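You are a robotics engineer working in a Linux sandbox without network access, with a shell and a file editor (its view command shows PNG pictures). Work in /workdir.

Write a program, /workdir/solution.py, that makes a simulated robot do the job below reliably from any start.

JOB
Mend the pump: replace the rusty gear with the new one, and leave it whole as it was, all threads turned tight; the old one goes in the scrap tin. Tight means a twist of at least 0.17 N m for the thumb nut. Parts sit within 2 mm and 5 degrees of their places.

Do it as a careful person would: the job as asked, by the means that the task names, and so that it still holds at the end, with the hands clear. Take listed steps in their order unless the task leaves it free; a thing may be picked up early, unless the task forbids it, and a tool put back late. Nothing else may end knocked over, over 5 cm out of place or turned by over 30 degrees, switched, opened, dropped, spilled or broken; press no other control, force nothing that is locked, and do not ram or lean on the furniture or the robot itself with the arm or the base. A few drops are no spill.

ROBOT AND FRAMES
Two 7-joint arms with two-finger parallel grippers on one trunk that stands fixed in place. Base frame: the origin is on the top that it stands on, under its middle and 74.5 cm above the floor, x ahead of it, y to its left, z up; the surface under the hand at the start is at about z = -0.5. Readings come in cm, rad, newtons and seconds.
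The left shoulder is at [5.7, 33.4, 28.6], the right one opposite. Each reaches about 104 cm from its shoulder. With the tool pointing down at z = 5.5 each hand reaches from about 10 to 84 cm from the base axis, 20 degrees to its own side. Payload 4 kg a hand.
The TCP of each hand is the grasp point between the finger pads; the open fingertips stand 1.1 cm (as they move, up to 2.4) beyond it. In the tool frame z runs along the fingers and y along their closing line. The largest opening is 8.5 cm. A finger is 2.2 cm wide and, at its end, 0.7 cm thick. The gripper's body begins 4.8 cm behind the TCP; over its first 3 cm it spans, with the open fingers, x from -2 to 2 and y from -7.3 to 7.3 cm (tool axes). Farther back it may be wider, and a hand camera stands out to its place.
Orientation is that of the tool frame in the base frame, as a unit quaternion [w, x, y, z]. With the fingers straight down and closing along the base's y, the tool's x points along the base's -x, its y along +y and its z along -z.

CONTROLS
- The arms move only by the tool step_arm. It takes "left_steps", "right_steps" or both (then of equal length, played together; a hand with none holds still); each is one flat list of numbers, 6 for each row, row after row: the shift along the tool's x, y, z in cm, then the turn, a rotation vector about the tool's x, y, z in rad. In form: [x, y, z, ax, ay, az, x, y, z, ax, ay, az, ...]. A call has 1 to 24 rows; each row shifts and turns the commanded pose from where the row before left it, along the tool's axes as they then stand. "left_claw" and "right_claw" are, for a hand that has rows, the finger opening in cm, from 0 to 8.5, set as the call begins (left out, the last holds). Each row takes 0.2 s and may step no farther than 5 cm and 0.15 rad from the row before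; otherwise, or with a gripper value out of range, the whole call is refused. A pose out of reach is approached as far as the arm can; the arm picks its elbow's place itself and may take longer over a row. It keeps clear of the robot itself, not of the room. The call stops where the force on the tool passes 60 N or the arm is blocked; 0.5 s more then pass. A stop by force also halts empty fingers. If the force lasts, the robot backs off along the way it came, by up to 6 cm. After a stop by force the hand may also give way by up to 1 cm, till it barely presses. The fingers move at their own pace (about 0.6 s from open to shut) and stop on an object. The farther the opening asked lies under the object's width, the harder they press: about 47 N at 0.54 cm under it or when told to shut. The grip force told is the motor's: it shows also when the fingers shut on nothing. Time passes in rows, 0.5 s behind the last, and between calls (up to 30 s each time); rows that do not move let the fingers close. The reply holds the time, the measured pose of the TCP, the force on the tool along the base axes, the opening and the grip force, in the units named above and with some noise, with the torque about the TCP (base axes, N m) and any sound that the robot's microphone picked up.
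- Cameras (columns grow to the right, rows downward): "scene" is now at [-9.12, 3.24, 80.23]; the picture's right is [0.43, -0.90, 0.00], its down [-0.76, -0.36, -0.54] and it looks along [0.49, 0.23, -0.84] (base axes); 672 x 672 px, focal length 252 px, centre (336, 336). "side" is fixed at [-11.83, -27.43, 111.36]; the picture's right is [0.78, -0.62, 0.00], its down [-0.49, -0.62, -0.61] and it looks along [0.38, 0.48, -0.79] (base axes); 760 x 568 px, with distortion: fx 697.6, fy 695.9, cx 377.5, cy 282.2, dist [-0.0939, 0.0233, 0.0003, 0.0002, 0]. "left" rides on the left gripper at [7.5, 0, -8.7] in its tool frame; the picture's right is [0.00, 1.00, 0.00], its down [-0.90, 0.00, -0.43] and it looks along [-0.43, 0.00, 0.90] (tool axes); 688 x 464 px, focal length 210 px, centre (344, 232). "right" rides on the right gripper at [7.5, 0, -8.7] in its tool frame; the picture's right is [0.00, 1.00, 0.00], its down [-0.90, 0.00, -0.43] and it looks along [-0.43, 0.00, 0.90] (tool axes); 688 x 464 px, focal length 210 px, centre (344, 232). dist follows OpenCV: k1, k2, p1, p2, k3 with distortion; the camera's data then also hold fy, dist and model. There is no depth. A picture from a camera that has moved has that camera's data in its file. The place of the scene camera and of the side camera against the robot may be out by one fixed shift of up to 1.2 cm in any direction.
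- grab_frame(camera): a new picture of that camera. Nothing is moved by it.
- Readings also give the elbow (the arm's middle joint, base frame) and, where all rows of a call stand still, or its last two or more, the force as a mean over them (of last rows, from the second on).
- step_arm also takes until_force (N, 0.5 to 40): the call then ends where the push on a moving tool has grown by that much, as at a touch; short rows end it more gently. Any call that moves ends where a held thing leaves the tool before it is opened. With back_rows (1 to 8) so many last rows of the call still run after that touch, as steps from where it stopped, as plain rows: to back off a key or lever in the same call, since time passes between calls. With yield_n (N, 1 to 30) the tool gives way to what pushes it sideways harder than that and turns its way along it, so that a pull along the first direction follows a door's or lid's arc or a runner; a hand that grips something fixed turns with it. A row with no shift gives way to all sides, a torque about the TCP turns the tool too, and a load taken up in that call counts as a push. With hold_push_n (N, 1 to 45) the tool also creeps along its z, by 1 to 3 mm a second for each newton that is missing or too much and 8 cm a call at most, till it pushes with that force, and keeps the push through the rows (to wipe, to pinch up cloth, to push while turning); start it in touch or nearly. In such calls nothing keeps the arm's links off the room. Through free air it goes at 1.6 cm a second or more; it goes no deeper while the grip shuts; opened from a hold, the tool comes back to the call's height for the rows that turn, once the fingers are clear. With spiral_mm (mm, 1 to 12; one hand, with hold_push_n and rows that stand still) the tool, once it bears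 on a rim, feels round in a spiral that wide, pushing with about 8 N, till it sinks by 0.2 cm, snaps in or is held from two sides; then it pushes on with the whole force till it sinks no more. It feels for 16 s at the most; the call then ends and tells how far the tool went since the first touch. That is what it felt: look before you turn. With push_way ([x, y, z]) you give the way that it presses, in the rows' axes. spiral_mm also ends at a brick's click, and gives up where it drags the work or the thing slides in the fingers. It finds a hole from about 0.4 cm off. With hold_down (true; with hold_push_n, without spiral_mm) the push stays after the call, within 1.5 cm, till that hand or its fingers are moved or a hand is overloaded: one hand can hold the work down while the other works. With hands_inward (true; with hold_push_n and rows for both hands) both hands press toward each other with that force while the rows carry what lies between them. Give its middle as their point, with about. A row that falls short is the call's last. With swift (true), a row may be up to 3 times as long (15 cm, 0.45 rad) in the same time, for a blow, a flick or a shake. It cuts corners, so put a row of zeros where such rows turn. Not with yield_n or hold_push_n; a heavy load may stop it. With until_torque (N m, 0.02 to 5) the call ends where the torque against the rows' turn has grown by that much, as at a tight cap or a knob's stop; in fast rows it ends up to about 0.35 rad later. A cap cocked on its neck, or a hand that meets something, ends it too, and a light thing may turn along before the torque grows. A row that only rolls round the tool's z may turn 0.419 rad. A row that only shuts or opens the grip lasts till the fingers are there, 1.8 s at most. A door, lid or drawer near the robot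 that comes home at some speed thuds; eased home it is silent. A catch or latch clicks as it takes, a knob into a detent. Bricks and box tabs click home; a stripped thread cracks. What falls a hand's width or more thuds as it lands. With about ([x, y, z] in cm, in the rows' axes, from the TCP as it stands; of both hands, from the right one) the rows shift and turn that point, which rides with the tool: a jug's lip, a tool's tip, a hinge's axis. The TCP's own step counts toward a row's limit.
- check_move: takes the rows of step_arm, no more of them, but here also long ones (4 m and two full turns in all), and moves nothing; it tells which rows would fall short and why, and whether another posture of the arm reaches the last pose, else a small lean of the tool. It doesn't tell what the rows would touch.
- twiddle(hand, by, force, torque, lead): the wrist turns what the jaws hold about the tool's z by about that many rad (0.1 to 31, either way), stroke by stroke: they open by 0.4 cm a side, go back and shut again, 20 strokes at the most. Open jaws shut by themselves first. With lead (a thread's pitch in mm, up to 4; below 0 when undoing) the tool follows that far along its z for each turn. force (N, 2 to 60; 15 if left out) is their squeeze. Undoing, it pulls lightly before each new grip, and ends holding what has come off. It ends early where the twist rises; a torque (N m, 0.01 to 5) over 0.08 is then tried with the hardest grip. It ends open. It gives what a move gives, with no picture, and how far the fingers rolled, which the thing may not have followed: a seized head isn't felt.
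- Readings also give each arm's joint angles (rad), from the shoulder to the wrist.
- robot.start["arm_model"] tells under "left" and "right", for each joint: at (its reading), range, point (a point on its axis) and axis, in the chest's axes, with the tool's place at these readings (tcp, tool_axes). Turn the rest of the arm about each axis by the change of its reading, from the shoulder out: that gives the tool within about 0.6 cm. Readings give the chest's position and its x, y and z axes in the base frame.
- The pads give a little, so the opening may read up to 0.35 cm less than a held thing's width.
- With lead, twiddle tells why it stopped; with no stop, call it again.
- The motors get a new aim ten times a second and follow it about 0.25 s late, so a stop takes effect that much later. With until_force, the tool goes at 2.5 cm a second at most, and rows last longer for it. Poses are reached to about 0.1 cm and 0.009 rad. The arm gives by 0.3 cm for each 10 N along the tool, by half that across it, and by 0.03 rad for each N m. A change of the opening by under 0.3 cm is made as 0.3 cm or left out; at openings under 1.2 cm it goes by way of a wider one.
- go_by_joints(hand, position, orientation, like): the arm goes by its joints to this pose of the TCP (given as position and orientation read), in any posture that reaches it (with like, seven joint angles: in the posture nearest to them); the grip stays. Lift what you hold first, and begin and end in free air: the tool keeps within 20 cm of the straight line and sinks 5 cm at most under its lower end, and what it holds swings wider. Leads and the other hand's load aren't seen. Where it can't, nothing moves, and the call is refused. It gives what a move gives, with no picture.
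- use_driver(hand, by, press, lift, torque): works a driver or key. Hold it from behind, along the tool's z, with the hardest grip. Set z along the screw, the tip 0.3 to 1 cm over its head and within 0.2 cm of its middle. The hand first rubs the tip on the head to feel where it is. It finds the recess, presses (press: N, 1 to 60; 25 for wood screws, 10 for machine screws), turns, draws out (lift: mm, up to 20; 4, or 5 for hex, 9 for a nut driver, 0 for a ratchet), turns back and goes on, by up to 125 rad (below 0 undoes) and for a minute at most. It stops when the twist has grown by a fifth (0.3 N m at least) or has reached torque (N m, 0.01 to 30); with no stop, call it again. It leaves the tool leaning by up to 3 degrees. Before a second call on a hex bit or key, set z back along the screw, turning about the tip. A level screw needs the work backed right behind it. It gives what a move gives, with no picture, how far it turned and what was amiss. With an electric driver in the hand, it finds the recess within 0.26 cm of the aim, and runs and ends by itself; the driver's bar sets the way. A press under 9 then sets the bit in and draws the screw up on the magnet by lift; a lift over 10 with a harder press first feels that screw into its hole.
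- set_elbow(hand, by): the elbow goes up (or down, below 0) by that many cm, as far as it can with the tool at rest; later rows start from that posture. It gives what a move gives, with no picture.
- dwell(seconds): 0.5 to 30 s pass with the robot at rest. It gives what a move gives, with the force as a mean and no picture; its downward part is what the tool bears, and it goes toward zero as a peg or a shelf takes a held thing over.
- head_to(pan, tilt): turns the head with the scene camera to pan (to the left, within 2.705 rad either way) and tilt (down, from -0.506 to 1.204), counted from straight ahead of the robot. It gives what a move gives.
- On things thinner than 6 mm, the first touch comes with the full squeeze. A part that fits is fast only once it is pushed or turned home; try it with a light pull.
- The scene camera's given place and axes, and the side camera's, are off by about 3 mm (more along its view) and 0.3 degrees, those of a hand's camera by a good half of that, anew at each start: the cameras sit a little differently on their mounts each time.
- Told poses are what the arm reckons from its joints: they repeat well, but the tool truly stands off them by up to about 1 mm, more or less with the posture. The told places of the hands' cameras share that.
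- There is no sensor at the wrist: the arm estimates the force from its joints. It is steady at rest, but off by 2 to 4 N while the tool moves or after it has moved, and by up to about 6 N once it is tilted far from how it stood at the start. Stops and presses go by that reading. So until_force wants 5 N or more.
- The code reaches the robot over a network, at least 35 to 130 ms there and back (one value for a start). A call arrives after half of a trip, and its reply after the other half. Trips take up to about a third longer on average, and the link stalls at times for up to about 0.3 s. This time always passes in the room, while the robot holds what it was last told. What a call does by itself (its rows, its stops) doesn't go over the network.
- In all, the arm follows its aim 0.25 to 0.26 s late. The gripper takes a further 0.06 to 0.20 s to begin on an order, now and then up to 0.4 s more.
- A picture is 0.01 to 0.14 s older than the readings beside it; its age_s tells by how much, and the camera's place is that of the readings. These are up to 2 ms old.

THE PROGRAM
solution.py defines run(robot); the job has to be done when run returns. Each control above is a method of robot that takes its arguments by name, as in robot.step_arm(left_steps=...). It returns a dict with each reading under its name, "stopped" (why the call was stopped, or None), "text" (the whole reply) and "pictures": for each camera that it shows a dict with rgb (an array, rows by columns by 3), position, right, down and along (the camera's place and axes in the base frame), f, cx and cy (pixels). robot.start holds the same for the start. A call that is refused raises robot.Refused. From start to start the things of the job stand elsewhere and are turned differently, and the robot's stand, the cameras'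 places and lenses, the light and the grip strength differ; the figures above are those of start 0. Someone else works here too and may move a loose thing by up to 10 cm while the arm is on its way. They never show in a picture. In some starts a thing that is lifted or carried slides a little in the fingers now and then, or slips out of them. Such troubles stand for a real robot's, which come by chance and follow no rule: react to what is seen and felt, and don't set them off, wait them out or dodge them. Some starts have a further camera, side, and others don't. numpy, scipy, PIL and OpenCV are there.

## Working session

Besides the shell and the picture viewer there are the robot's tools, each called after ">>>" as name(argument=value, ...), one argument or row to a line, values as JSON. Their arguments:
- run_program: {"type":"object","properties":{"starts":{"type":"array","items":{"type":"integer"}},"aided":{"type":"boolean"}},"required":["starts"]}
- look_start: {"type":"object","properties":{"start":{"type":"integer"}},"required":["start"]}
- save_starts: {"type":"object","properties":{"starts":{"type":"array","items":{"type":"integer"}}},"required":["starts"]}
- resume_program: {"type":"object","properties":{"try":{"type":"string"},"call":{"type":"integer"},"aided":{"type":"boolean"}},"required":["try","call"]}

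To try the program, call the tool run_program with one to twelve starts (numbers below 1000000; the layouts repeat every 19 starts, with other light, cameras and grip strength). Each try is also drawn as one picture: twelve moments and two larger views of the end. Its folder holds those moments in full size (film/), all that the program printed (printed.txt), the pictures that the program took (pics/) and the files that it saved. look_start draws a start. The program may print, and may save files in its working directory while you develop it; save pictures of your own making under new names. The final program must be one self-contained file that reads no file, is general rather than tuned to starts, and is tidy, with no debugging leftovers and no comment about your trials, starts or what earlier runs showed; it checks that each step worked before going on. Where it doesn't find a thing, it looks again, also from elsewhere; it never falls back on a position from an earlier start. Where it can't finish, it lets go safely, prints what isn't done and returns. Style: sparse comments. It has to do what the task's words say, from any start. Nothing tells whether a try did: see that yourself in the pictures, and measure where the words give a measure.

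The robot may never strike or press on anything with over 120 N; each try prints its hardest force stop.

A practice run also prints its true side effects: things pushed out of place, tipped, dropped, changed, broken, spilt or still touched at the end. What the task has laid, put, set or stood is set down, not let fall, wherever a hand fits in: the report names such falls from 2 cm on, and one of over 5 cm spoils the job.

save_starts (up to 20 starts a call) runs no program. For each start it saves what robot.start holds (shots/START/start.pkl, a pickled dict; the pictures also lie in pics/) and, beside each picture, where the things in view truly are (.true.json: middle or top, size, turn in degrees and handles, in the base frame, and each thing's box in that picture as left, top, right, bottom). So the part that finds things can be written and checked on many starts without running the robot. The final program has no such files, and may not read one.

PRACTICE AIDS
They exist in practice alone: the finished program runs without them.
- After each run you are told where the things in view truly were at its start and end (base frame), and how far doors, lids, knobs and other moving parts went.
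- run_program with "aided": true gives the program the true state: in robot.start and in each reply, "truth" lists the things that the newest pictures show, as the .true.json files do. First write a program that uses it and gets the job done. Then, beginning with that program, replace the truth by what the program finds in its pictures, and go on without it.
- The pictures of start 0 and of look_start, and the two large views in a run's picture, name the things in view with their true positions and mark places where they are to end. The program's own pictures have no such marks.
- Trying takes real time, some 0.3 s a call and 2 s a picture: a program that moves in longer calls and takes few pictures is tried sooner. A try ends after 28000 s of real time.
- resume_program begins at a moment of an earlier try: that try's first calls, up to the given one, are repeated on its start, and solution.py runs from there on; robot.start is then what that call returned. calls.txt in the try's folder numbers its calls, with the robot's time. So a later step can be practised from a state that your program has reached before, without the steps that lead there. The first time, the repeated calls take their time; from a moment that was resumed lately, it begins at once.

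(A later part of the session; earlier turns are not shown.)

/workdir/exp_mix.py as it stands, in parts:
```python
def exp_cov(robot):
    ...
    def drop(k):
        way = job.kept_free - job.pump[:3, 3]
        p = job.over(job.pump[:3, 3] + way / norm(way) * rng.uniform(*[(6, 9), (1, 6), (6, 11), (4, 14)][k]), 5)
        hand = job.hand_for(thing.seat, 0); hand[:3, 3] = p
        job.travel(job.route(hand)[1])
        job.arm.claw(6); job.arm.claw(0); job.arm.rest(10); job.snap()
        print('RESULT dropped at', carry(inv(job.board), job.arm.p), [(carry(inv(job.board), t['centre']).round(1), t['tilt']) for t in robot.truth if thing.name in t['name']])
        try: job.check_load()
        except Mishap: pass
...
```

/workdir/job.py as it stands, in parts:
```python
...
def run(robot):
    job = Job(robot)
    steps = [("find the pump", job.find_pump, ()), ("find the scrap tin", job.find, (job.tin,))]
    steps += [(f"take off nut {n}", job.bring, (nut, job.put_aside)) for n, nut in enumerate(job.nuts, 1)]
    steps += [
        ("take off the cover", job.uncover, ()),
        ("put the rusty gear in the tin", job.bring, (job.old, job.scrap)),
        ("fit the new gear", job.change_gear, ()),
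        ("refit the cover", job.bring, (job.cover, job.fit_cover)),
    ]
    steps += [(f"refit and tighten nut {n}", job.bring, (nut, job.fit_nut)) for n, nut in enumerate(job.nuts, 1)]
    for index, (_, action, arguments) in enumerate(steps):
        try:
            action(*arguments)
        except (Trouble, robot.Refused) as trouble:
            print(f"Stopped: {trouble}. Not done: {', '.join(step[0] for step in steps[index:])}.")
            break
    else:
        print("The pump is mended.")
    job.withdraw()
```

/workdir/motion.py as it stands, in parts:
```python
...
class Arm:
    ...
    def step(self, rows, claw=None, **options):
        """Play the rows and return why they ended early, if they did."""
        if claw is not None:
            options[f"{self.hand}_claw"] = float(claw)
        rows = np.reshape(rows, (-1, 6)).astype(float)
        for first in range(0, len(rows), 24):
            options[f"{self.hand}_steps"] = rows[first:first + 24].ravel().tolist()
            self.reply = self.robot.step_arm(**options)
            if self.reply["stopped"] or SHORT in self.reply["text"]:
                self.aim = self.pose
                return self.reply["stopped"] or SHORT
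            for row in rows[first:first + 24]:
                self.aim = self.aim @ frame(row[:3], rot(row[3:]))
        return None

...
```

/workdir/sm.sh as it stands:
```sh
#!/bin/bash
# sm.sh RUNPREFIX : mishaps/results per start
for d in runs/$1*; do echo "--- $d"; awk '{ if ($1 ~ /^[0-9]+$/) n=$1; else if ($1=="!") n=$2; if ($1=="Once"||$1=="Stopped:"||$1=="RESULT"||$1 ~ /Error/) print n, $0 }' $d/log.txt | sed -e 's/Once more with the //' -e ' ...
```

>>> run_program(
  starts=[1,10,16,6,12,14,9,24,7,11],
  aided=true,
)

```text
start 1: the program ran to its end; ended at 1556 s after 839 calls; force stops 0; side effects: none; picture: runs/021_start1/film.png
truly, at the start (base frame, cm): drive gear middle [33.0, 17.8, 4.8], turned -90.0 degrees; new gear middle [43.4, 2.3, 3.6], turned -55.0 degrees; pump cover middle [33.0, 16.0, 5.6], turned -90.0 degrees; thumb nut middle [30.4, 20.6, 6.4], turned -90.0 degrees; thumb nut middle [35.6, 20.5, 6.4], turned -90.0 degrees; thumb nut middle [30.4, 11.6, 6.4], turned 5.0 degrees; thumb nut middle [35.6, 11.5, 6.4], turned -90.0 degrees; rusty gear middle [33.0, 14.2, 4.1], turned -75.0 degrees; pump scrap top [34.6, 39.5, 1.6], turned -90.0 degrees; pump body middle [33.0, 16.0, 4.0], turned -90.0 degrees; scrap tin middle [34.6, 39.5, 2.7], turned -90.0 degrees; leaflet middle [59.3, 15.4, 13.0], turned -90.0 degrees; pump board middle [33.5, 16.0, 1.1], turned -90.0 degrees
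truly, at the end (base frame, cm): drive gear middle [33.0, 17.9, 4.8], turned -90.0 degrees; new gear middle [43.4, 2.3, 3.6], turned -55.0 degrees; pump cover middle [33.0, 16.2, 5.6], turned -90.0 degrees; thumb nut middle [23.2, 11.6, 2.4], turned 167.0 degrees; thumb nut middle [44.0, 11.7, 2.4], turned 139.0 degrees; thumb nut middle [26.8, 3.7, 2.4], turned -106.0 degrees; thumb nut middle [44.1, 17.9, 2.4], turned 145.0 degrees; rusty gear middle [33.0, 14.3, 4.1], turned -75.0 degrees; pump scrap top [34.6, 39.5, 1.6], turned -90.0 degrees; pump body middle [33.0, 16.1, 4.0], turned -90.0 degrees; pump board middle [33.5, 16.1, 1.1], turned -90.0 degrees; scrap tin middle [34.6, 39.5, 2.7], turned -90.0 degrees; leaflet middle [59.3, 15.4, 13.0], turned -90.0 degrees
839 calls 1555.7 s 2996 real; 1 mishaps; sag 13 5 (-14, 492) done

start 10: the program ran to its end; ended at 1213 s after 702 calls; force stops 0; side effects: none; picture: runs/021_start10/film.png
truly, at the start (base frame, cm): drive gear middle [46.6, 15.2, 4.5], turned -150.0 degrees; new gear middle [32.1, -0.5, 3.2], turned 64.0 degrees; pump cover middle [45.0, 14.3, 5.2], turned -150.0 degrees; thumb nut middle [47.6, 18.8, 6.1], turned -49.0 degrees; thumb nut middle [50.2, 14.4, 6.1], turned -150.0 degrees; thumb nut middle [39.8, 14.3, 6.1], turned -150.0 degrees; thumb nut middle [42.4, 9.8, 6.2], turned -106.0 degrees; rusty gear middle [43.5, 13.4, 3.7], turned -135.0 degrees; pump scrap top [66.0, 24.9, 1.3], turned -150.0 degrees; leaflet middle [57.3, -9.5, 12.6], turned -150.0 degrees; pump body middle [45.0, 14.3, 3.6], turned -150.0 degrees; pump board middle [45.3, 13.9, 0.7], turned -150.0 degrees; scrap tin middle [66.0, 24.9, 2.4], turned -150.0 degrees
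truly, at the end (base frame, cm): drive gear middle [46.5, 15.2, 4.5], turned -150.0 degrees; new gear middle [32.1, -0.5, 3.2], turned 64.0 degrees; pump cover middle [45.0, 14.3, 5.2], turned -150.0 degrees; thumb nut middle [54.3, 22.8, 2.1], turned -155.0 degrees; thumb nut middle [54.6, 7.8, 2.1], turned 92.0 degrees; thumb nut middle [42.7, 25.9, 2.1], turned 113.0 degrees; thumb nut middle [46.0, 2.7, 2.1], turned -111.0 degrees; rusty gear middle [43.4, 13.4, 3.7], turned -135.0 degrees; pump scrap top [66.0, 24.9, 1.3], turned -150.0 degrees; pump body middle [45.0, 14.3, 3.6], turned -150.0 degrees; pump board middle [45.3, 13.9, 0.7], turned -150.0 degrees; scrap tin middle [66.0, 24.9, 2.4], turned -150.0 degrees; leaflet middle [57.3, -9.5, 12.6], turned -150.0 degrees
702 calls 1212.6 s 2383 real; 0 mishaps; sag 16 12 (8, 702) done

start 16: the program ran to its end; ended at 1389 s after 855 calls; force stops 0; side effects: none; picture: runs/021_start16/film.png
truly, at the start (base frame, cm): drive gear middle [22.9, -10.7, 4.2], turned -83.0 degrees; new gear middle [36.0, -19.8, 3.0], turned 103.0 degrees; pump cover middle [23.2, -12.5, 5.0], turned -83.0 degrees; thumb nut middle [20.0, -8.4, 5.9], turned 74.0 degrees; thumb nut middle [25.1, -7.7, 5.8], turned -83.0 degrees; thumb nut middle [21.2, -17.3, 6.0], turned -66.0 degrees; thumb nut middle [26.3, -16.6, 5.8], turned -83.0 degrees; rusty gear middle [23.4, -14.3, 3.5], turned -68.0 degrees; pump scrap top [21.6, 11.0, 1.0], turned -83.0 degrees; leaflet middle [49.8, -10.1, 12.4], turned -82.0 degrees; scrap tin middle [21.6, 11.0, 2.1], turned -83.0 degrees; pump body middle [23.2, -12.5, 3.4], turned -83.0 degrees
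truly, at the end (base frame, cm): drive gear middle [23.0, -10.8, 4.2], turned -83.0 degrees; new gear middle [36.0, -19.8, 3.0], turned 103.0 degrees; pump cover middle [23.2, -12.6, 5.0], turned -83.0 degrees; thumb nut middle [20.7, -0.9, 1.8], turned 77.0 degrees; thumb nut middle [32.9, -6.2, 1.8], turned 172.0 degrees; thumb nut middle [34.5, -13.2, 1.8], turned 74.0 degrees; thumb nut middle [32.9, 5.6, 1.8], turned -36.0 degrees; rusty gear middle [23.4, -14.4, 3.5], turned -68.0 degrees; pump scrap top [21.6, 11.0, 1.0], turned -83.0 degrees; pump body middle [23.2, -12.6, 3.4], turned -83.0 degrees; pump board middle [23.7, -12.5, 0.5], turned -83.0 degrees; leaflet middle [49.8, -10.1, 12.4], turned -82.0 degrees; scrap tin middle [21.6, 11.0, 2.1], turned -83.0 degrees
855 calls 1389.4 s 2529 real; 4 mishaps; sag 14 4 (-5, 30) done

start 6: the program ran to its end; ended at 1569 s after 727 calls; force stops 0; side effects: none; picture: runs/021_start6/film.png
truly, at the start (base frame, cm): drive gear middle [34.2, 11.7, 4.7], turned -120.0 degrees; new gear middle [24.6, -5.8, 3.4], turned -111.0 degrees; pump cover middle [33.3, 10.2, 5.4], turned -120.0 degrees; thumb nut middle [33.4, 15.4, 6.3], turned 42.0 degrees; thumb nut middle [37.9, 12.7, 6.4], turned 75.0 degrees; thumb nut middle [28.8, 7.6, 6.4], turned 172.0 degrees; thumb nut middle [33.3, 5.0, 6.2], turned -120.0 degrees; rusty gear middle [32.4, 8.6, 3.9], turned -105.0 degrees; pump scrap top [46.5, 29.7, 1.5], turned -120.0 degrees; leaflet middle [55.4, -4.6, 12.8], turned -120.0 degrees; pump body middle [33.3, 10.2, 3.8], turned -120.0 degrees; pump board middle [33.8, 9.9, 0.9], turned -120.0 degrees; scrap tin middle [46.5, 29.7, 2.6], turned -120.0 degrees
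truly, at the end (base frame, cm): drive gear middle [34.3, 11.8, 4.7], turned -120.0 degrees; new gear middle [24.6, -5.8, 3.4], turned -111.0 degrees; pump cover middle [36.1, 3.2, 4.6], turned -132.0 degrees; thumb nut middle [27.3, 19.2, 2.3], turned 47.0 degrees; thumb nut middle [45.0, 9.3, 2.3], turned -51.0 degrees; thumb nut middle [24.0, 1.7, 2.3], turned -63.0 degrees; thumb nut middle [40.9, 1.8, 2.3], turned 111.0 degrees; rusty gear middle [32.4, 8.6, 3.9], turned -105.0 degrees; pump scrap top [46.5, 29.7, 1.5], turned -120.0 degrees; leaflet middle [55.4, -4.6, 12.8], turned -120.0 degrees; pump body middle [33.3, 10.2, 3.8], turned -120.0 degrees; pump board middle [33.8, 9.9, 0.9], turned -120.0 degrees; scrap tin middle [46.5, 29.7, 2.6], turned -120.0 degrees
727 calls 1568.5 s 3435 real; 8 mishaps; sag 13 7 (11, 574) done

start 12: the program ran to its end; ended at 2185 s after 1241 calls; force stops 0; side effects: pump nut on the floor; picture: runs/021_start12/film.png
truly, at the start (base frame, cm): drive gear middle [29.0, 26.1, 4.6], turned -82.0 degrees; new gear middle [39.5, 9.5, 3.4], turned -89.0 degrees; pump cover middle [29.2, 24.4, 5.4], turned -82.0 degrees; thumb nut middle [26.0, 28.5, 6.5], turned -131.0 degrees; thumb nut middle [31.2, 29.2, 6.5], turned -116.0 degrees; thumb nut middle [27.2, 19.6, 6.2], turned -82.0 degrees; thumb nut middle [32.4, 20.3, 6.3], turned -178.0 degrees; rusty gear middle [29.4, 22.6, 3.9], turned -67.0 degrees; pump scrap top [27.5, 47.9, 1.4], turned -82.0 degrees; scrap tin middle [27.5, 47.9, 2.5], turned -82.0 degrees; leaflet middle [54.8, 28.6, 12.8], turned -82.0 degrees; pump body middle [29.2, 24.4, 3.8], turned -82.0 degrees; pump board middle [29.7, 24.4, 0.9], turned -82.0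 degrees
truly, at the end (base frame, cm): drive gear middle [29.0, 26.1, 4.6], turned -82.0 degrees; new gear middle [27.9, -15.7, 1.3], turned -132.0 degrees; pump cover middle [29.2, 24.3, 5.4], turned -82.0 degrees; thumb nut middle [26.0, 28.4, 6.5], turned -130.0 degrees; thumb nut middle [31.1, 29.2, 6.5], turned -70.0 degrees; thumb nut middle [-50.8, 21.9, -73.4], turned 93.0 degrees; thumb nut middle [32.4, 20.2, 6.3], turned -178.0 degrees; rusty gear middle [29.4, 22.6, 3.9], turned -67.0 degrees; pump scrap top [27.4, 48.4, 1.4], turned -83.0 degrees; pump body middle [29.2, 24.3, 3.8], turned -82.0 degrees; pump board middle [29.7, 24.4, 0.9], turned -82.0 degrees; scrap tin middle [27.4, 48.4, 2.5], turned -83.0 degrees; leaflet middle [54.8, 28.6, 12.8], turned -82.0 degrees
1241 calls 2184.8 s 3372 real; 13 mishaps; sag 22 34 (-6, 970) done

start 14: the program ran to its end; ended at 907 s after 804 calls; force stops 0; side effects: none; picture: runs/021_start14/film.png
truly, at the start (base frame, cm): drive gear middle [28.7, 20.8, 4.4], turned -91.0 degrees; new gear middle [26.4, 5.4, 3.1], turned 65.0 degrees; pump cover middle [28.7, 19.0, 5.1], turned -91.0 degrees; thumb nut middle [26.1, 23.5, 6.1], turned -141.0 degrees; thumb nut middle [31.3, 23.5, 6.2], turned 63.0 degrees; thumb nut middle [26.0, 14.5, 6.0], turned -91.0 degrees; thumb nut middle [31.2, 14.5, 6.1], turned -114.0 degrees; rusty gear middle [28.6, 17.2, 3.6], turned -76.0 degrees; pump scrap top [30.5, 42.5, 1.2], turned -91.0 degrees; leaflet middle [54.5, 12.4, 12.6], turned -90.0 degrees; pump body middle [28.7, 19.0, 3.5], turned -91.0 degrees; pump board middle [29.2, 19.0, 0.6], turned -91.0 degrees; scrap tin middle [30.5, 42.5, 2.3], turned -91.0 degrees
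truly, at the end (base frame, cm): drive gear middle [28.9, 20.9, 4.8], turned -91.0 degrees; new gear middle [11.4, 37.0, 1.1], turned -74.0 degrees; pump cover middle [29.0, 19.1, 5.6], turned -91.0 degrees; thumb nut middle [26.6, 23.6, 6.8], turned -140.0 degrees; thumb nut middle [31.8, 23.5, 6.3], turned 64.0 degrees; thumb nut middle [26.5, 14.6, 6.7], turned -91.0 degrees; thumb nut middle [31.7, 14.5, 6.2], turned -114.0 degrees; rusty gear middle [28.8, 17.3, 4.1], turned -76.0 degrees; pump scrap top [30.5, 42.5, 1.2], turned -91.0 degrees; pump body middle [28.8, 19.1, 4.0], turned -91.0 degrees; pump board middle [29.2, 19.0, 0.6], turned -91.0 degrees; scrap tin middle [30.5, 42.5, 2.3], turned -91.0 degrees; leaflet middle [54.5, 12.4, 12.6], turned -90.0 degrees
804 calls 906.6 s 1482 real; 18 mishaps; sag 15 4 (-4, 160) done

start 9: the program ran to its end; ended at 1632 s after 972 calls; force stops 0; side effects: none; picture: runs/021_start9/film.png
truly, at the start (base frame, cm): drive gear middle [45.1, 4.2, 4.6], turned -167.0 degrees; new gear middle [34.8, -1.1, 3.4], turned 23.0 degrees; pump cover middle [43.4, 3.7, 5.4], turned -167.0 degrees; thumb nut middle [47.2, 7.3, 6.4], turned -66.0 degrees; thumb nut middle [48.4, 2.3, 6.4], turned -176.0 degrees; thumb nut middle [38.4, 5.2, 6.2], turned -167.0 degrees; thumb nut middle [39.6, 0.2, 6.4], turned -118.0 degrees; rusty gear middle [41.6, 3.3, 3.9], turned -152.0 degrees; pump scrap top [66.6, 7.7, 1.4], turned -167.0 degrees; leaflet middle [47.2, -22.2, 12.8], turned -167.0 degrees; pump body middle [43.4, 3.7, 3.8], turned -167.0 degrees; pump board middle [43.5, 3.2, 0.9], turned -167.0 degrees; scrap tin middle [66.6, 7.7, 2.5], turned -167.0 degrees
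truly, at the end (base frame, cm): drive gear middle [45.2, 4.2, 4.6], turned -167.0 degrees; new gear middle [33.0, -9.8, 3.4], turned 47.0 degrees; pump cover middle [43.4, 3.8, 5.4], turned -167.0 degrees; thumb nut middle [47.2, 7.3, 6.4], turned -68.0 degrees; thumb nut middle [48.4, 2.3, 6.4], turned -176.0 degrees; thumb nut middle [24.4, -13.2, 2.2], turned 136.0 degrees; thumb nut middle [39.6, 0.2, 6.4], turned -118.0 degrees; rusty gear middle [41.6, 3.4, 3.9], turned -152.0 degrees; pump scrap top [66.7, 7.7, 1.4], turned -167.0 degrees; leaflet middle [47.2, -22.6, 12.8], turned -168.0 degrees; pump body middle [43.4, 3.8, 3.8], turned -167.0 degrees; pump board middle [43.5, 3.2, 0.9], turned -167.0 degrees
972 calls 1631.9 s 2482 real; 15 mishaps; sag 30 76 (14, 972) done

start 24: the program ran to its end; ended at 1368 s after 814 calls; force stops 0; side effects: pump idler on the floor; picture: runs/021_start24/film.png
truly, at the start (base frame, cm): drive gear middle [23.9, -8.5, 4.3], turned -82.0 degrees; new gear middle [23.8, -23.3, 3.0], turned -171.0 degrees; pump cover middle [24.1, -10.3, 5.0], turned -82.0 degrees; thumb nut middle [20.9, -6.2, 6.1], turned -98.0 degrees; thumb nut middle [26.1, -5.4, 6.0], turned -94.0 degrees; thumb nut middle [22.2, -15.1, 5.9], turned -82.0 degrees; thumb nut middle [27.3, -14.4, 5.9], turned -82.0 degrees; rusty gear middle [24.4, -12.0, 3.5], turned -67.0 degrees; pump scrap top [22.4, 13.2, 1.1], turned -82.0 degrees; leaflet middle [50.0, -6.0, 12.4], turned -83.0 degrees; pump body middle [24.1, -10.3, 3.4], turned -82.0 degrees; scrap tin middle [22.4, 13.2, 2.2], turned -82.0 degrees; pump board middle [24.6, -10.2, 0.5], turned -82.0 degrees
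truly, at the end (base frame, cm): drive gear middle [23.9, -8.5, 4.3], turned -82.0 degrees; new gear middle [-234.1, -173.6, -72.7], turned 39.0 degrees; pump cover middle [24.1, -10.3, 5.0], turned -82.0 degrees; thumb nut middle [20.9, -6.2, 6.1], turned -98.0 degrees; thumb nut middle [26.1, -5.4, 6.0], turned -94.0 degrees; thumb nut middle [4.6, -26.9, 0.3], turned 152.0 degrees; thumb nut middle [27.3, -14.3, 5.9], turned -82.0 degrees; rusty gear middle [24.4, -12.0, 3.5], turned -67.0 degrees; pump scrap top [22.4, 13.2, 1.1], turned -82.0 degrees; pump body middle [24.1, -10.3, 3.4], turned -82.0 degrees; pump board middle [24.6, -10.2, 0.5], turned -82.0 degrees; scrap tin middle [22.4, 13.2, 2.2], turned -82.0 degrees; leaflet middle [50.0, -6.0, 12.4], turned -83.0 degrees
814 calls 1368.1 s 2592 real; 9 mishaps; sag 19 16 (-6, 635) done

start 7: the program ran to its end; ended at 1778 s after 988 calls; force stops 0; side effects: none; picture: runs/021_start7/film.png
truly, at the start (base frame, cm): drive gear middle [48.2, -4.5, 4.1], turned -13.0 degrees; new gear middle [66.5, 2.8, 2.9], turned 89.0 degrees; pump cover middle [50.0, -4.9, 4.9], turned -13.0 degrees; thumb nut middle [45.0, -6.4, 5.7], turned -13.0 degrees; thumb nut middle [46.2, -1.3, 5.7], turned -13.0 degrees; thumb nut middle [53.8, -8.4, 5.7], turned -13.0 degrees; thumb nut middle [54.9, -3.3, 5.9], turned 167.0 degrees; rusty gear middle [51.7, -5.3, 3.4], turned 2.0 degrees; pump scrap top [27.4, 1.9, 0.9], turned -13.0 degrees; leaflet middle [55.8, 20.4, 12.3], turned -13.0 degrees; pump body middle [50.0, -4.9, 3.3], turned -13.0 degrees; pump board middle [50.1, -4.4, 0.4], turned -13.0 degrees; scrap tin middle [27.4, 1.9, 2.0], turned -13.0 degrees
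truly, at the end (base frame, cm): drive gear middle [48.2, -4.5, 4.1], turned -13.0 degrees; new gear middle [36.8, -5.9, 2.8], turned -93.0 degrees; pump cover middle [50.0, -4.9, 4.9], turned -13.0 degrees; thumb nut middle [45.0, -6.4, 5.7], turned -11.0 degrees; thumb nut middle [46.2, -1.4, 5.7], turned -13.0 degrees; thumb nut middle [42.0, -13.8, 1.7], turned 34.0 degrees; thumb nut middle [55.0, -3.3, 5.9], turned 165.0 degrees; rusty gear middle [51.8, -5.3, 3.4], turned 2.0 degrees; pump scrap top [53.7, 14.8, 3.5], turned 167.0 degrees; pump body middle [50.0, -4.9, 3.3], turned -13.0 degrees; pump board middle [50.1, -4.4, 0.4], turned -13.0 degrees; scrap tin middle [53.5, 13.9, 4.1], turned 167.0 degrees; leaflet middle [56.8, 22.2, 12.3], turned -13.0 degrees
988 calls 1777.8 s 2668 real; 16 mishaps; sag 24 52 (14, 988) done

start 11: the program ran to its end; ended at 1235 s after 781 calls; force stops 0; side effects: none; picture: runs/021_start11/film.png
truly, at the start (base frame, cm): drive gear middle [39.1, 18.9, 5.0], turned -105.0 degrees; new gear middle [38.1, -4.9, 3.8], turned 76.0 degrees; pump cover middle [38.7, 17.1, 5.8], turned -105.0 degrees; thumb nut middle [37.3, 22.1, 6.6], turned -105.0 degrees; thumb nut middle [42.3, 20.8, 6.9], turned -112.0 degrees; thumb nut middle [35.0, 13.4, 6.6], turned -105.0 degrees; thumb nut middle [40.0, 12.1, 6.7], turned -124.0 degrees; rusty gear middle [38.2, 15.4, 4.3], turned -90.0 degrees; pump scrap top [46.1, 39.5, 1.8], turned -105.0 degrees; pump body middle [38.7, 17.1, 4.2], turned -105.0 degrees; pump board middle [39.1, 17.0, 1.3], turned -105.0 degrees; leaflet middle [63.8, 10.6, 13.2], turned -105.0 degrees; scrap tin middle [46.1, 39.5, 2.9], turned -105.0 degrees
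truly, at the end (base frame, cm): drive gear middle [39.1, 18.9, 5.0], turned -105.0 degrees; new gear middle [50.9, 20.0, 3.8], turned 74.0 degrees; pump cover middle [38.7, 17.1, 5.8], turned -104.0 degrees; thumb nut middle [37.3, 22.1, 6.6], turned -104.0 degrees; thumb nut middle [42.3, 20.8, 6.9], turned -111.0 degrees; thumb nut middle [47.2, 8.0, 2.6], turned 83.0 degrees; thumb nut middle [40.1, 12.1, 6.7], turned -123.0 degrees; rusty gear middle [38.2, 15.4, 4.3], turned -89.0 degrees; pump scrap top [46.1, 39.5, 1.8], turned -105.0 degrees; pump body middle [38.7, 17.1, 4.2], turned -104.0 degrees; pump board middle [39.2, 17.0, 1.3], turned -105.0 degrees; leaflet middle [63.8, 10.6, 13.2], turned -105.0 degrees; scrap tin middle [46.1, 39.5, 2.9], turned -105.0 degrees
781 calls 1234.5 s 1758 real; 6 mishaps; sag 23 29 (-11, 595) done
```

```bash
cd /workdir; ./sm.sh 021 100 | grep -v -E "held" | sed -e 's/RESULT dropped/DROP/; s/at \[[^]]*\]//; s/new gear: //; s/thumb nut: //; s/cover: //; s/the new gear //; s/the thumb nut //' | awk '/^---/{printf "\n%s: ",$2; next}{printf "%s | ",$0}'
```

```text
runs/021_start1: 519x DROP  [(([8.3, 0.3, 4.2]), 37)] | 565x regrip. | 596x DROP  [(([2.7, 0.1, 7. ]), 11)] | 736x DROP  [(([9. , 0.2, 4.4]), 23)] | 774x DROP  [(([12.4, -0.8, 1.9]), 13)] | 
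runs/021_start10: 513x DROP  [(([ 8.7, -2.4, 4.2]), 36)] | 549x DROP  [(([ 4.4, -0.9, 6.7]), 11)] | 585x DROP  [(([ 8.7, -2.5, 4.1]), 35)] | 621x DROP  [(([ 9.8, -2.3, 3.8]), 31)] | 
runs/021_start11: 105x DROP new gear  [(([ 7.8, -5.2, 1.8]), 127)] | 161x regrip. | 210x DROP new gear  [(([ 8.3, 10.5, 2.3]), 30)] | 261x regrip. | 295x DROP new gear  [(([ 8.6, -1.5, 2.4]), 0)] | 462x DROP thumb nut  [(([10.2, 7. , 1.2]), 0)] | 495x DROP thumb nut  [(([ 7.6, -0.8, 1.2]), 180)] | 2x 550 regrip. | 626x DROP thumb nut  [(([11.4, 0.1, 1.1]), 70)] | 681x touch | 718x regrip. | 
runs/021_start12: 102x DROP new gear  [(([-16. , -0.7, 2.3]), 30)] | 155x regrip. | 186x DROP new gear  [(([-14.2, 0.3, 1.8]), 127)] | 2x 240 regrip. | 483x DROP new gear  [(([-3.4, -5.8, 2.4]), 0)] | 513x DROP new gear  [(([12.7, -1. , 1.8]), 127)] | 2x 570 regrip. | 761x DROP thumb nut  [(([ 0.4, -2.8, 5.2]), 0)] | 803x DROP thumb nut  [(([ -5.6, -73.8, -74.2]), 91)] | 2x 842 is no longer where it was. | 969x touch | 999x is no longer where it was. | 3x 1106 touch | 1229x is no longer where it was. | 1229x RESULT FAIL too many mishaps with the thumb nut | 
runs/021_start14: 102x DROP new gear  [(([-12.8, -4.2, 1.8]), 127)] | 2x 157 regrip. | 230x DROP new gear  [(([-11.4, -5.6, 2.3]), 30)] | 8x 335 no pose for the hand is in reach. | 623x RESULT FAIL too many mishaps with the new gear | 8x 648 the pump is not to be seen. | 802x RESULT FAIL too many mishaps with the thumb nut | 
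runs/021_start16: 517x DROP  [(([10. , -3. , 3.9]), 30)] | 559x regrip. | 590x DROP  [(([ 9.3, -2.5, 4. ]), 33)] | 644x regrip. | 675x DROP  [(([10.7, -2.8, 2.8]), 18)] | 719x regrip. | 750x DROP  [(([ 9.6, -2.5, 4. ]), 32)] | 793x regrip. | 
runs/021_start24: 88x is no longer where it was. | 140x DROP new gear  [(([ 19.7, -95.7, -73.4]), 103)] | 377x RESULT FAIL is nowhere to be seen | 480x DROP thumb nut  [(([ 13.3, -23.5, -0.3]), 90)] | 2x 541 no pose for the hand is in reach. | 603x out of reach. | 621x the fingers missed the thumb nut. | 4x 687 no pose for the hand is in reach. | 812x RESULT FAIL too many mishaps with the thumb nut | 
runs/021_start6: 475x DROP  [(([4.6, 5.8, 3.6]), 53)] | 512x the arm was blocked; the commanded pose is now the measured one. | 545x the arm was blocked (forearm on something outside); the commanded pose is now the measure | 574x the arm was blocked; the commanded pose is now the measured one. | 5x 604 the arm was blocked (forearm on something outside); the commanded pose is now the measure | 724x RESULT FAIL too many mishaps with the cover | 
runs/021_start7: 97x DROP new gear  [(([12.9, -6.3, 1.7]), 127)] | 153x regrip. | 187x DROP new gear  [(([-15.4, 2.2, 1.7]), 125)] | 3x 247 something is in the way. | 2x 278 touch | 295x regrip. | 2x 378 out of reach. | 458x RESULT FAIL too many mishaps with the new gear | 565x DROP thumb nut  [(([8. , 0.9, 1.1]), 0)] | 599x DROP thumb nut  [(([ 7.5, -0.8, 1.1]), 180)] | 635x out of reach. | 2x 675 regrip. | 751x DROP thumb nut  [(([ 5.3, -1.2, 5.1]), 0)] | 804x DROP thumb nut  [(([-9.2, -3. , 1. ]), 70)] | 3x 847 touch | 932x regrip. | 
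runs/021_start9: 99x DROP new gear  [(([ 4.3, 15.8, 1.3]), 69)] | 2x 157 regrip. | 246x DROP new gear  [(([10.3, 5.5, 2.4]), 0)] | 278x DROP new gear  [(([ 5.8, 10.7, 2.2]), 30)] | 2x 381 regrip. | 504x out of reach. | 611x DROP thumb nut  [(([-9.8, -5.5, 1.1]), 180)] | 2x 667 regrip. | 738x DROP thumb nut  [(([13.3, -5.2, 1.2]), 180)] | 791x regrip. | 826x touch | 873x something is in the way. | 2x 882 touch | 900x something is in the way. | 2x 911 regrip. | 967x RESULT FAIL too many mishaps with the thumb nut | 
```

```bash
cd /workdir && L(){ awk -v a=$2 -v b=$3 '{ if ($1 ~ /^[0-9]+$/) n=$1; else if ($1=="!") n=$2; if (n>=a && n<=b) print }' runs/$1/log.txt | grep -v -E 'recognise|check_move|set_elbow|true|check_hold' | sed -e 's/  */ /g' -e 's/step_arm //' -e 's/; the commanded pose is now the measured one//; s/Once more with the.*hand): //' | cut -c1-130; }; L 021_start14 150 336; echo; L 021_start9 738 915
```

```text
150 t234 choose -> <[19.17 6.31 4.06] yaw -165.0 tilt 120.0> 
 ! 157 stopped in row 12 (right hand): touch
157 t249 lower -> -0.25 d [-0.03 0.11] z 2.96 F [ 0. -2.8 4. ] Tz -0.46 w 4.15 j [-0.47 -0.18 2.49]
Once more with the new gear: regrip.
172 t267 find -> <[19.2 6.35 0.98] yaw -29.1 tilt 29.8> 
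173 t267 choose -> <[17.87 4.93 6.2 ] yaw 47.0 tilt 179.8> 
187 t291 take_up -> None hold <[1.98 0. 5.22] yaw 76.1 tilt 150.0> slid False
189 t292 free_spot [P [17.87 4.87 9.96] 1.85] -> [19.55 -5.54 0.85] 
190 t292 choose -> <[20.33 -5.09 6.36] yaw 30.0 tilt 150.0> 
 ! 194 stopped in row 11 (right hand): touch
194 t302 lower -> -0.06 d [0.07 0.09] z 5.45 F [ 0. -2.2 2. ] Tz -0.12 w 1.15 j [ 0.17 -0.32 -0.12]
Once more with the new gear: regrip.
210 t320 find -> <[19.58 -5.38 0.76] yaw -163.6 tilt 0.0> 
211 t320 choose -> <[19.58 -5.38 6.16] yaw 119.6 tilt 180.0> 
224 t343 take_up -> None hold <[ 0. -0. 5.4] yaw -76.8 tilt 180.0> slid False
RESULT held [-0.11 -0.03 3.02] 0
226 t344 bring [new gear upright] -> None 
 ! 230 heard: thud
RESULT dropped new gear at [-7. -2.63 14.23] [(array([-11.4, -5.6, 2.3]), 30)]
== [new gear upright]
246 t373 candidates -> [[19.53 35.22 2.7 ] [33.48 30.55 2.7 ] [30.2 27.84 2.7 ]] 
293 t540 candidates -> [[12.53 35.05 2.7 ] [33.51 33.3 2.7 ] [32.95 27.81 2.7 ]] 
305 t553 find -> <[12.61 35.53 2.65] yaw -147.7 tilt 127.7> 
Once more with the new gear: no pose for the hand is in reach.

738 t1308 bring [thumb nut upright] -> None 
RESULT dropped thumb nut at [11.76 -3.34 12.75] [(array([13.3, -5.2, 1.2]), 180)]
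== [thumb nut upright]
 ! 759 left hand SHORT: row 2 (row 2: joint 6, 7 at its end; short by 0.4 cm and 0.14 rad)
762 t1346 find -> <[30.23 5.54 0.35] yaw -90.4 tilt 36.7> 
763 t1346 choose -> <[28.74 5.65 3.86] yaw -4.3 tilt 173.3> 
783 t1375 take_up -> None hold <[1.08 0. 3.66] yaw 85.8 tilt 150.0> slid False
785 t1376 free_spot [P [28.83 5.67 7.67] 1.40] -> [36.4 13.58 1.05] 
786 t1376 choose -> <[36.99 13. 4.83] yaw -45.0 tilt 162.9> 
 ! 791 stopped in row 14 (left hand): touch
791 t1388 lower -> -0.58 d [ 0. -0.07] z 3.20 F [ 1.8 -0.6 0. ] Tz 0.06 w 2.42 j [-0.83 -2.43 2.65]
Once more with the thumb nut: regrip.
 ! 800 left hand SHORT: row 1 (row 1: joint 6, 7 at its end; short by 0.2 cm and 0.087 rad)
815 t1417 find -> <[36.33 13.55 3.39] yaw -1.6 tilt 180.0> 
816 t1417 choose -> <[35.81 12.08 3.31] yaw 70.6 tilt 120.0> 
 ! 826 stopped in row 3 (left hand): touch
the force on the tool changed by as much as was asked; the commanded pose now lies on the row's line, as far along as the tool got
 ! 840 left hand SHORT: row 2 (row 2: joint 6, 7 at its end; short by 0.3 cm and 0.105 rad)
843 t1455 find -> <[36.33 13.53 3.36] yaw 1.2 tilt 180.0> 
844 t1455 choose -> <[36.07 12.53 3.7 ] yaw -104.6 tilt 145.0> 
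859 t1476 take_up -> None hold <[-0.65 -0. 0.87] yaw -103.0 tilt 35.0> slid False
861 t1477 free_spot [P [36.08 12.61 7.45] 2.80] -> [53.74 18.47 1.05] 
863 t1477 choose -> <[53.32 16.9 3.13] yaw 75.0 tilt 120.0> 
 ! 872 stopped in row 3 (left hand): touch
 ! 873 stopped in row 5 (left hand): touch
873 t1497 lower -> 1.29 d [0.07 0.01] z 3.37 F [ 2.5 -1. -1.3] Tz 0.23 w 2.38 j [-0.06 -2.26 0.54]
Once more with the thumb nut: something is in the way.
875 t1498 free_spot [P [53.39 16.92 4.46] 2.80] -> [45.96 16.62 1.05] 
879 t1498 choose -> <[45.22 15.34 3.38] yaw 60.0 tilt 127.9> 
 ! 882 stopped in row 18 (left hand): touch
the force on the tool changed by as much as was asked; the commanded pose now lies on the row's line, as far along as the tool got
885 t1508 free_spot [P [45.18 15.52 5.3 ] 2.80] -> [54.45 12.21 1.05] 
888 t1508 choose -> <[54.07 10.78 3.38] yaw 75.0 tilt 127.9> 
 ! 891 stopped in row 17 (left hand): touch
the force on the tool changed by as much as was asked; the commanded pose now lies on the row's line, as far along as the tool got
894 t1519 free_spot [P [54.14 10.84 5.83] 2.80] -> [60.27 16.93 1.05] 
895 t1519 choose -> <[59.46 15.52 3.13] yaw 60.0 tilt 120.0> 
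 ! 899 stopped in row 5 (left hand): touch
 ! 900 stopped in row 3 (left hand): touch
900 t1530 lower -> 0.90 d [-0.05 -0.02] z 2.98 F [ 0.3 -0.9 -0.7] Tz 0.09 w 2.38 j [-0.07 -2.04 0.59]
Once more with the thumb nut: something is in the way.
902 t1530 free_spot [P [59.41 15.49 4.07] 2.80] -> [21.62 -5.34 1.05] 
906 t1530 choose -> <[20.21 -6.15 3.13] yaw 30.0 tilt 120.0> 
 ! 911 stopped in row 12 (left hand): touch
911 t1546 lower -> 0.06 d [ 0. -0.07] z 2.14 F [ 0.7 -1.3 -1.4] Tz 0.17 w 2.38 j [-0.34 -2.18 0.23]
Once more with the thumb nut: regrip.
```

```bash
cd /workdir && wc -l motion.py vision.py job.py dev.py && cat build.sh && cat motion.py
```

```text
  229 motion.py
  346 vision.py
  731 job.py
   82 dev.py
 1388 total
#!/bin/bash
# build.sh [final|dev|EXP.py]
cd /workdir
case "$1" in
final) cat motion.py vision.py job.py > solution.py;;
dev) cat motion.py vision.py job.py dev.py > solution.py;;
*) cat motion.py vision.py job.py dev.py "$1" > solution.py;;
esac
python -c "import solution" && wc -l solution.py
"""Mends the gear pump: nuts and cover off, rusty gear into the tin, new gear in, cover and nuts back on."""

import contextlib
import copy
import itertools
from dataclasses import dataclass

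import cv2
import numpy as np
from numpy.linalg import inv, norm
from scipy.spatial.transform import Rotation

UP = np.array([0.0, 0.0, 1.0])
STILL = [0.0] * 6
SHORT = "out of reach"
UPPER_ARM, FOREARM, HAND = 42.1, 31.4, 31.0  # lengths in cm


class Trouble(Exception):
    """The job cannot go on."""


class Mishap(Trouble):
    """A step went wrong, and another attempt may put it right."""


# Geometry


def wrap(angle, period=2 * np.pi):
    return (angle + period / 2) % period - period / 2


def rot(vector):
    return Rotation.from_rotvec(vector).as_matrix()


def rotvec(matrix):
    return Rotation.from_matrix(matrix).as_rotvec()


def level(angle):
    return np.array([np.cos(angle), np.sin(angle), 0.0])


def bearing(vector):
    return float(np.arctan2(vector[1], vector[0]))


def apart(a, b):
    return norm(np.asarray(a)[..., :2] - np.asarray(b)[..., :2], axis=-1)


def swing(axis):
    """The rotation vector that tips the vertical onto axis."""
    return level(bearing(axis) + np.pi / 2) * np.arctan2(norm(axis[:2]), axis[2])


def frame(p, R=np.eye(3)):
    pose = np.eye(4)
    pose[:3, :3], pose[:3, 3] = R, p
    return pose


def spun(pose, angle):
    return pose @ frame(0, rot(UP * angle))


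def raised(pose, height):
    return frame(height * UP) @ pose


def carry(pose, points):
    return np.asarray(points, float) @ pose[:3, :3].T + pose[:3, 3]


def grid(half_x, half_y, gap):
    ticks = [gap * np.arange(-round(half / gap), round(half / gap) + 1) for half in (half_x, half_y)]
    x, y = np.meshgrid(*ticks, indexing="ij")
    return np.dstack([x, y, 0 * x])


def tool(heading, lean=(0, 0, 0)):
    """Fingers down, the camera on the side of heading, then tipped by lean."""
    return rot(lean) @ rot(UP * heading) @ np.diag([1.0, -1.0, -1.0])


def slanted(heading, slant):
    """The tool tipped about its closing line; a positive slant lifts the camera."""
    return tool(heading, -slant * level(heading + np.pi / 2))


def heading_and_lean(pose):
    lean = swing(-pose[:3, 2])
    return bearing(rot(-lean) @ pose[:3, 0]), lean


# Moving


class Arm:
    """One arm, moved by poses in the base frame. aim is the pose last commanded."""

    def __init__(self, robot, hand):
        self.robot, self.hand, self.reply = robot, hand, robot.start
        self.model = robot.start["arm_model"][hand]
        self.shoulder = np.add(robot.start["chest position"], self.model["point"][1])
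        self.aim = self.pose

    def read(self, name):
        return np.array(self.reply[f"{self.hand}_{name}"])

    @property
    def p(self):
        return self.read("position")

    @property
    def pose(self):
        return frame(self.p, Rotation.from_quat(np.roll(self.read("orientation"), -1)).as_matrix())

    @property
    def width(self):
        return float(self.read("gripper_width"))

    def outward(self, p):
        return bearing(p - self.shoulder)

    def wrist(self, pose):
        """Roughly the last joint's angle, which cannot pass half a turn."""
        return wrap(heading_and_lean(pose)[0] - self.outward(pose[:3, 3]))

    def bend(self, pose):
        """The sine of the wrist's bend toward the shoulder, elbow on top; past zero the wrist may flip over."""
        ray = carry(pose, -HAND * UP) - self.shoulder
        cosine = (FOREARM ** 2 + ray @ ray - UPPER_ARM ** 2) / (2 * FOREARM * norm(ray))
        pitch = np.arcsin(ray[2] / norm(ray)) - np.arccos(np.clip(cosine, -1, 1))
        return pose[:3, 2] @ (np.sin(pitch) * level(bearing(ray)) - np.cos(pitch) * UP)

    def upright(self, p, wrist=None):
        return frame(p, tool(self.outward(p) + (self.wrist(self.aim) if wrist is None else wrist)))

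    def step(self, rows, claw=None, **options):
        """Play the rows and return why they ended early, if they did."""
        if claw is not None:
            options[f"{self.hand}_claw"] = float(claw)
        rows = np.reshape(rows, (-1, 6)).astype(float)
        for first in range(0, len(rows), 24):
            options[f"{self.hand}_steps"] = rows[first:first + 24].ravel().tolist()
            self.reply = self.robot.step_arm(**options)
            if self.reply["stopped"] or SHORT in self.reply["text"]:
                self.aim = self.pose
                return self.reply["stopped"] or SHORT
            for row in rows[first:first + 24]:
                self.aim = self.aim @ frame(row[:3], rot(row[3:]))
        return None

    def rows(self, poses, pace=4.0, turn_pace=0.145):
        rows = []
        for start, end in zip([self.aim] + poses, poses):
            (heading, lean), (_, last_lean) = heading_and_lean(start), heading_and_lean(end)
            turn = self.wrist(end) - self.wrist(start) + wrap(self.outward(end[:3, 3]) - self.outward(start[:3, 3]))
            shift, before = end[:3, 3] - start[:3, 3], start[:3, :3]
            count = int(max(norm(shift) / pace, (abs(turn) + norm(last_lean - lean)) / turn_pace)) + 1
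            for share in np.arange(1, count + 1) / count:
                after = tool(heading + share * turn, lean + share * (last_lean - lean))
                rows.append(np.r_[before.T @ shift / count, rotvec(before.T @ after)].round(7))
                before = after
        return rows

    def reaches(self, poses):
        rows = np.ravel(self.rows(poses, 20, 0.5)[:24]).tolist()
        return "every row is in reach" in self.robot.check_move(**{f"{self.hand}_steps": rows})["text"]

    def move(self, pose, pace=4.0, **options):
        return self.step(self.rows([pose], pace), **options)

    def twist(self, angle, advance=0.0, pace=0.2, **options):
        """Roll about the fingers; a positive angle tightens a thread and lowers the wrist's angle."""
        count = int(abs(angle) / pace) + 1
        return self.step([[0, 0, advance / count, 0, 0, angle / count]] * count, **options)

    def claw(self, opening):
        self.step([STILL], claw=opening)

    def rest(self, count):
        self.step([STILL] * count)

    def settle(self, pose):
        """With nothing pressing on the hand: take out what is left between it and the pose."""
        self.rest(1)
        for _ in range(3):
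            error = inv(pose) @ self.pose
            if norm(error[:3, 3]) < 0.05 and norm(rotvec(error[:3, :3])) < 0.01:
                break
            self.aim = self.pose
            self.step(self.rows([pose]) + [STILL] * 2)

    def raise_elbow(self):
        """Bring back an elbow that has swung to one side, where it could meet the room."""
        wrist = carry(self.pose, -HAND * UP)
        sag = (self.read("elbow") - self.shoulder) @ level(self.outward(wrist) + np.pi / 2)
        if abs(sag) > 11:
            with contextlib.suppress(self.robot.Refused):
                self.reply = self.robot.set_elbow(hand=self.hand, by=float(sag ** 2 / 80))

    def adopt(self, angles):
        """Go to the posture with these joint angles, if the arm can."""
        pose = frame(self.robot.start["chest position"])
        for angle, at, point, axis in zip(angles, self.model["at"], self.model["point"], self.model["axis"]):
            pose = pose @ frame(point, rot(np.multiply(axis, angle - at))) @ frame(np.negative(point))
        pose = pose @ frame(self.model["tcp"], np.transpose(self.model["tool_axes"]))
        with contextlib.suppress(self.robot.Refused):
            self.reply = self.robot.go_by_joints(
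                hand=self.hand,
                position=pose[:3, 3].tolist(),
                orientation=np.roll(Rotation.from_matrix(pose[:3, :3]).as_quat(), 1).tolist(),
                like=[float(angle) for angle in angles],
            )
            self.aim = self.pose

    def retract(self):
        """Rise, unwind the wrist and go to a plain posture: hand drawn in, elbow on top."""
        self.step([np.r_[max(30 - self.p[2], 0) / 8 * self.aim[2, :3], 0, 0, 0]] * 8)
        turn = -np.sign(self.shoulder[1]) * self.outward(self.p)
        roll, bend, spin = self.read("joint angles")[4:]
        if abs(roll) > 1.5 or bend < 0:
            self.adopt([turn, -0.1, 0, 2.3, roll, 0.2 * np.sign(bend), spin / 2])
            self.adopt([turn, -0.1, 0, 2.3, 0, 0.2, 0])
        self.adopt([turn, 0.1, 0, 1.6, 0, np.pi - 1.7, 0])
```

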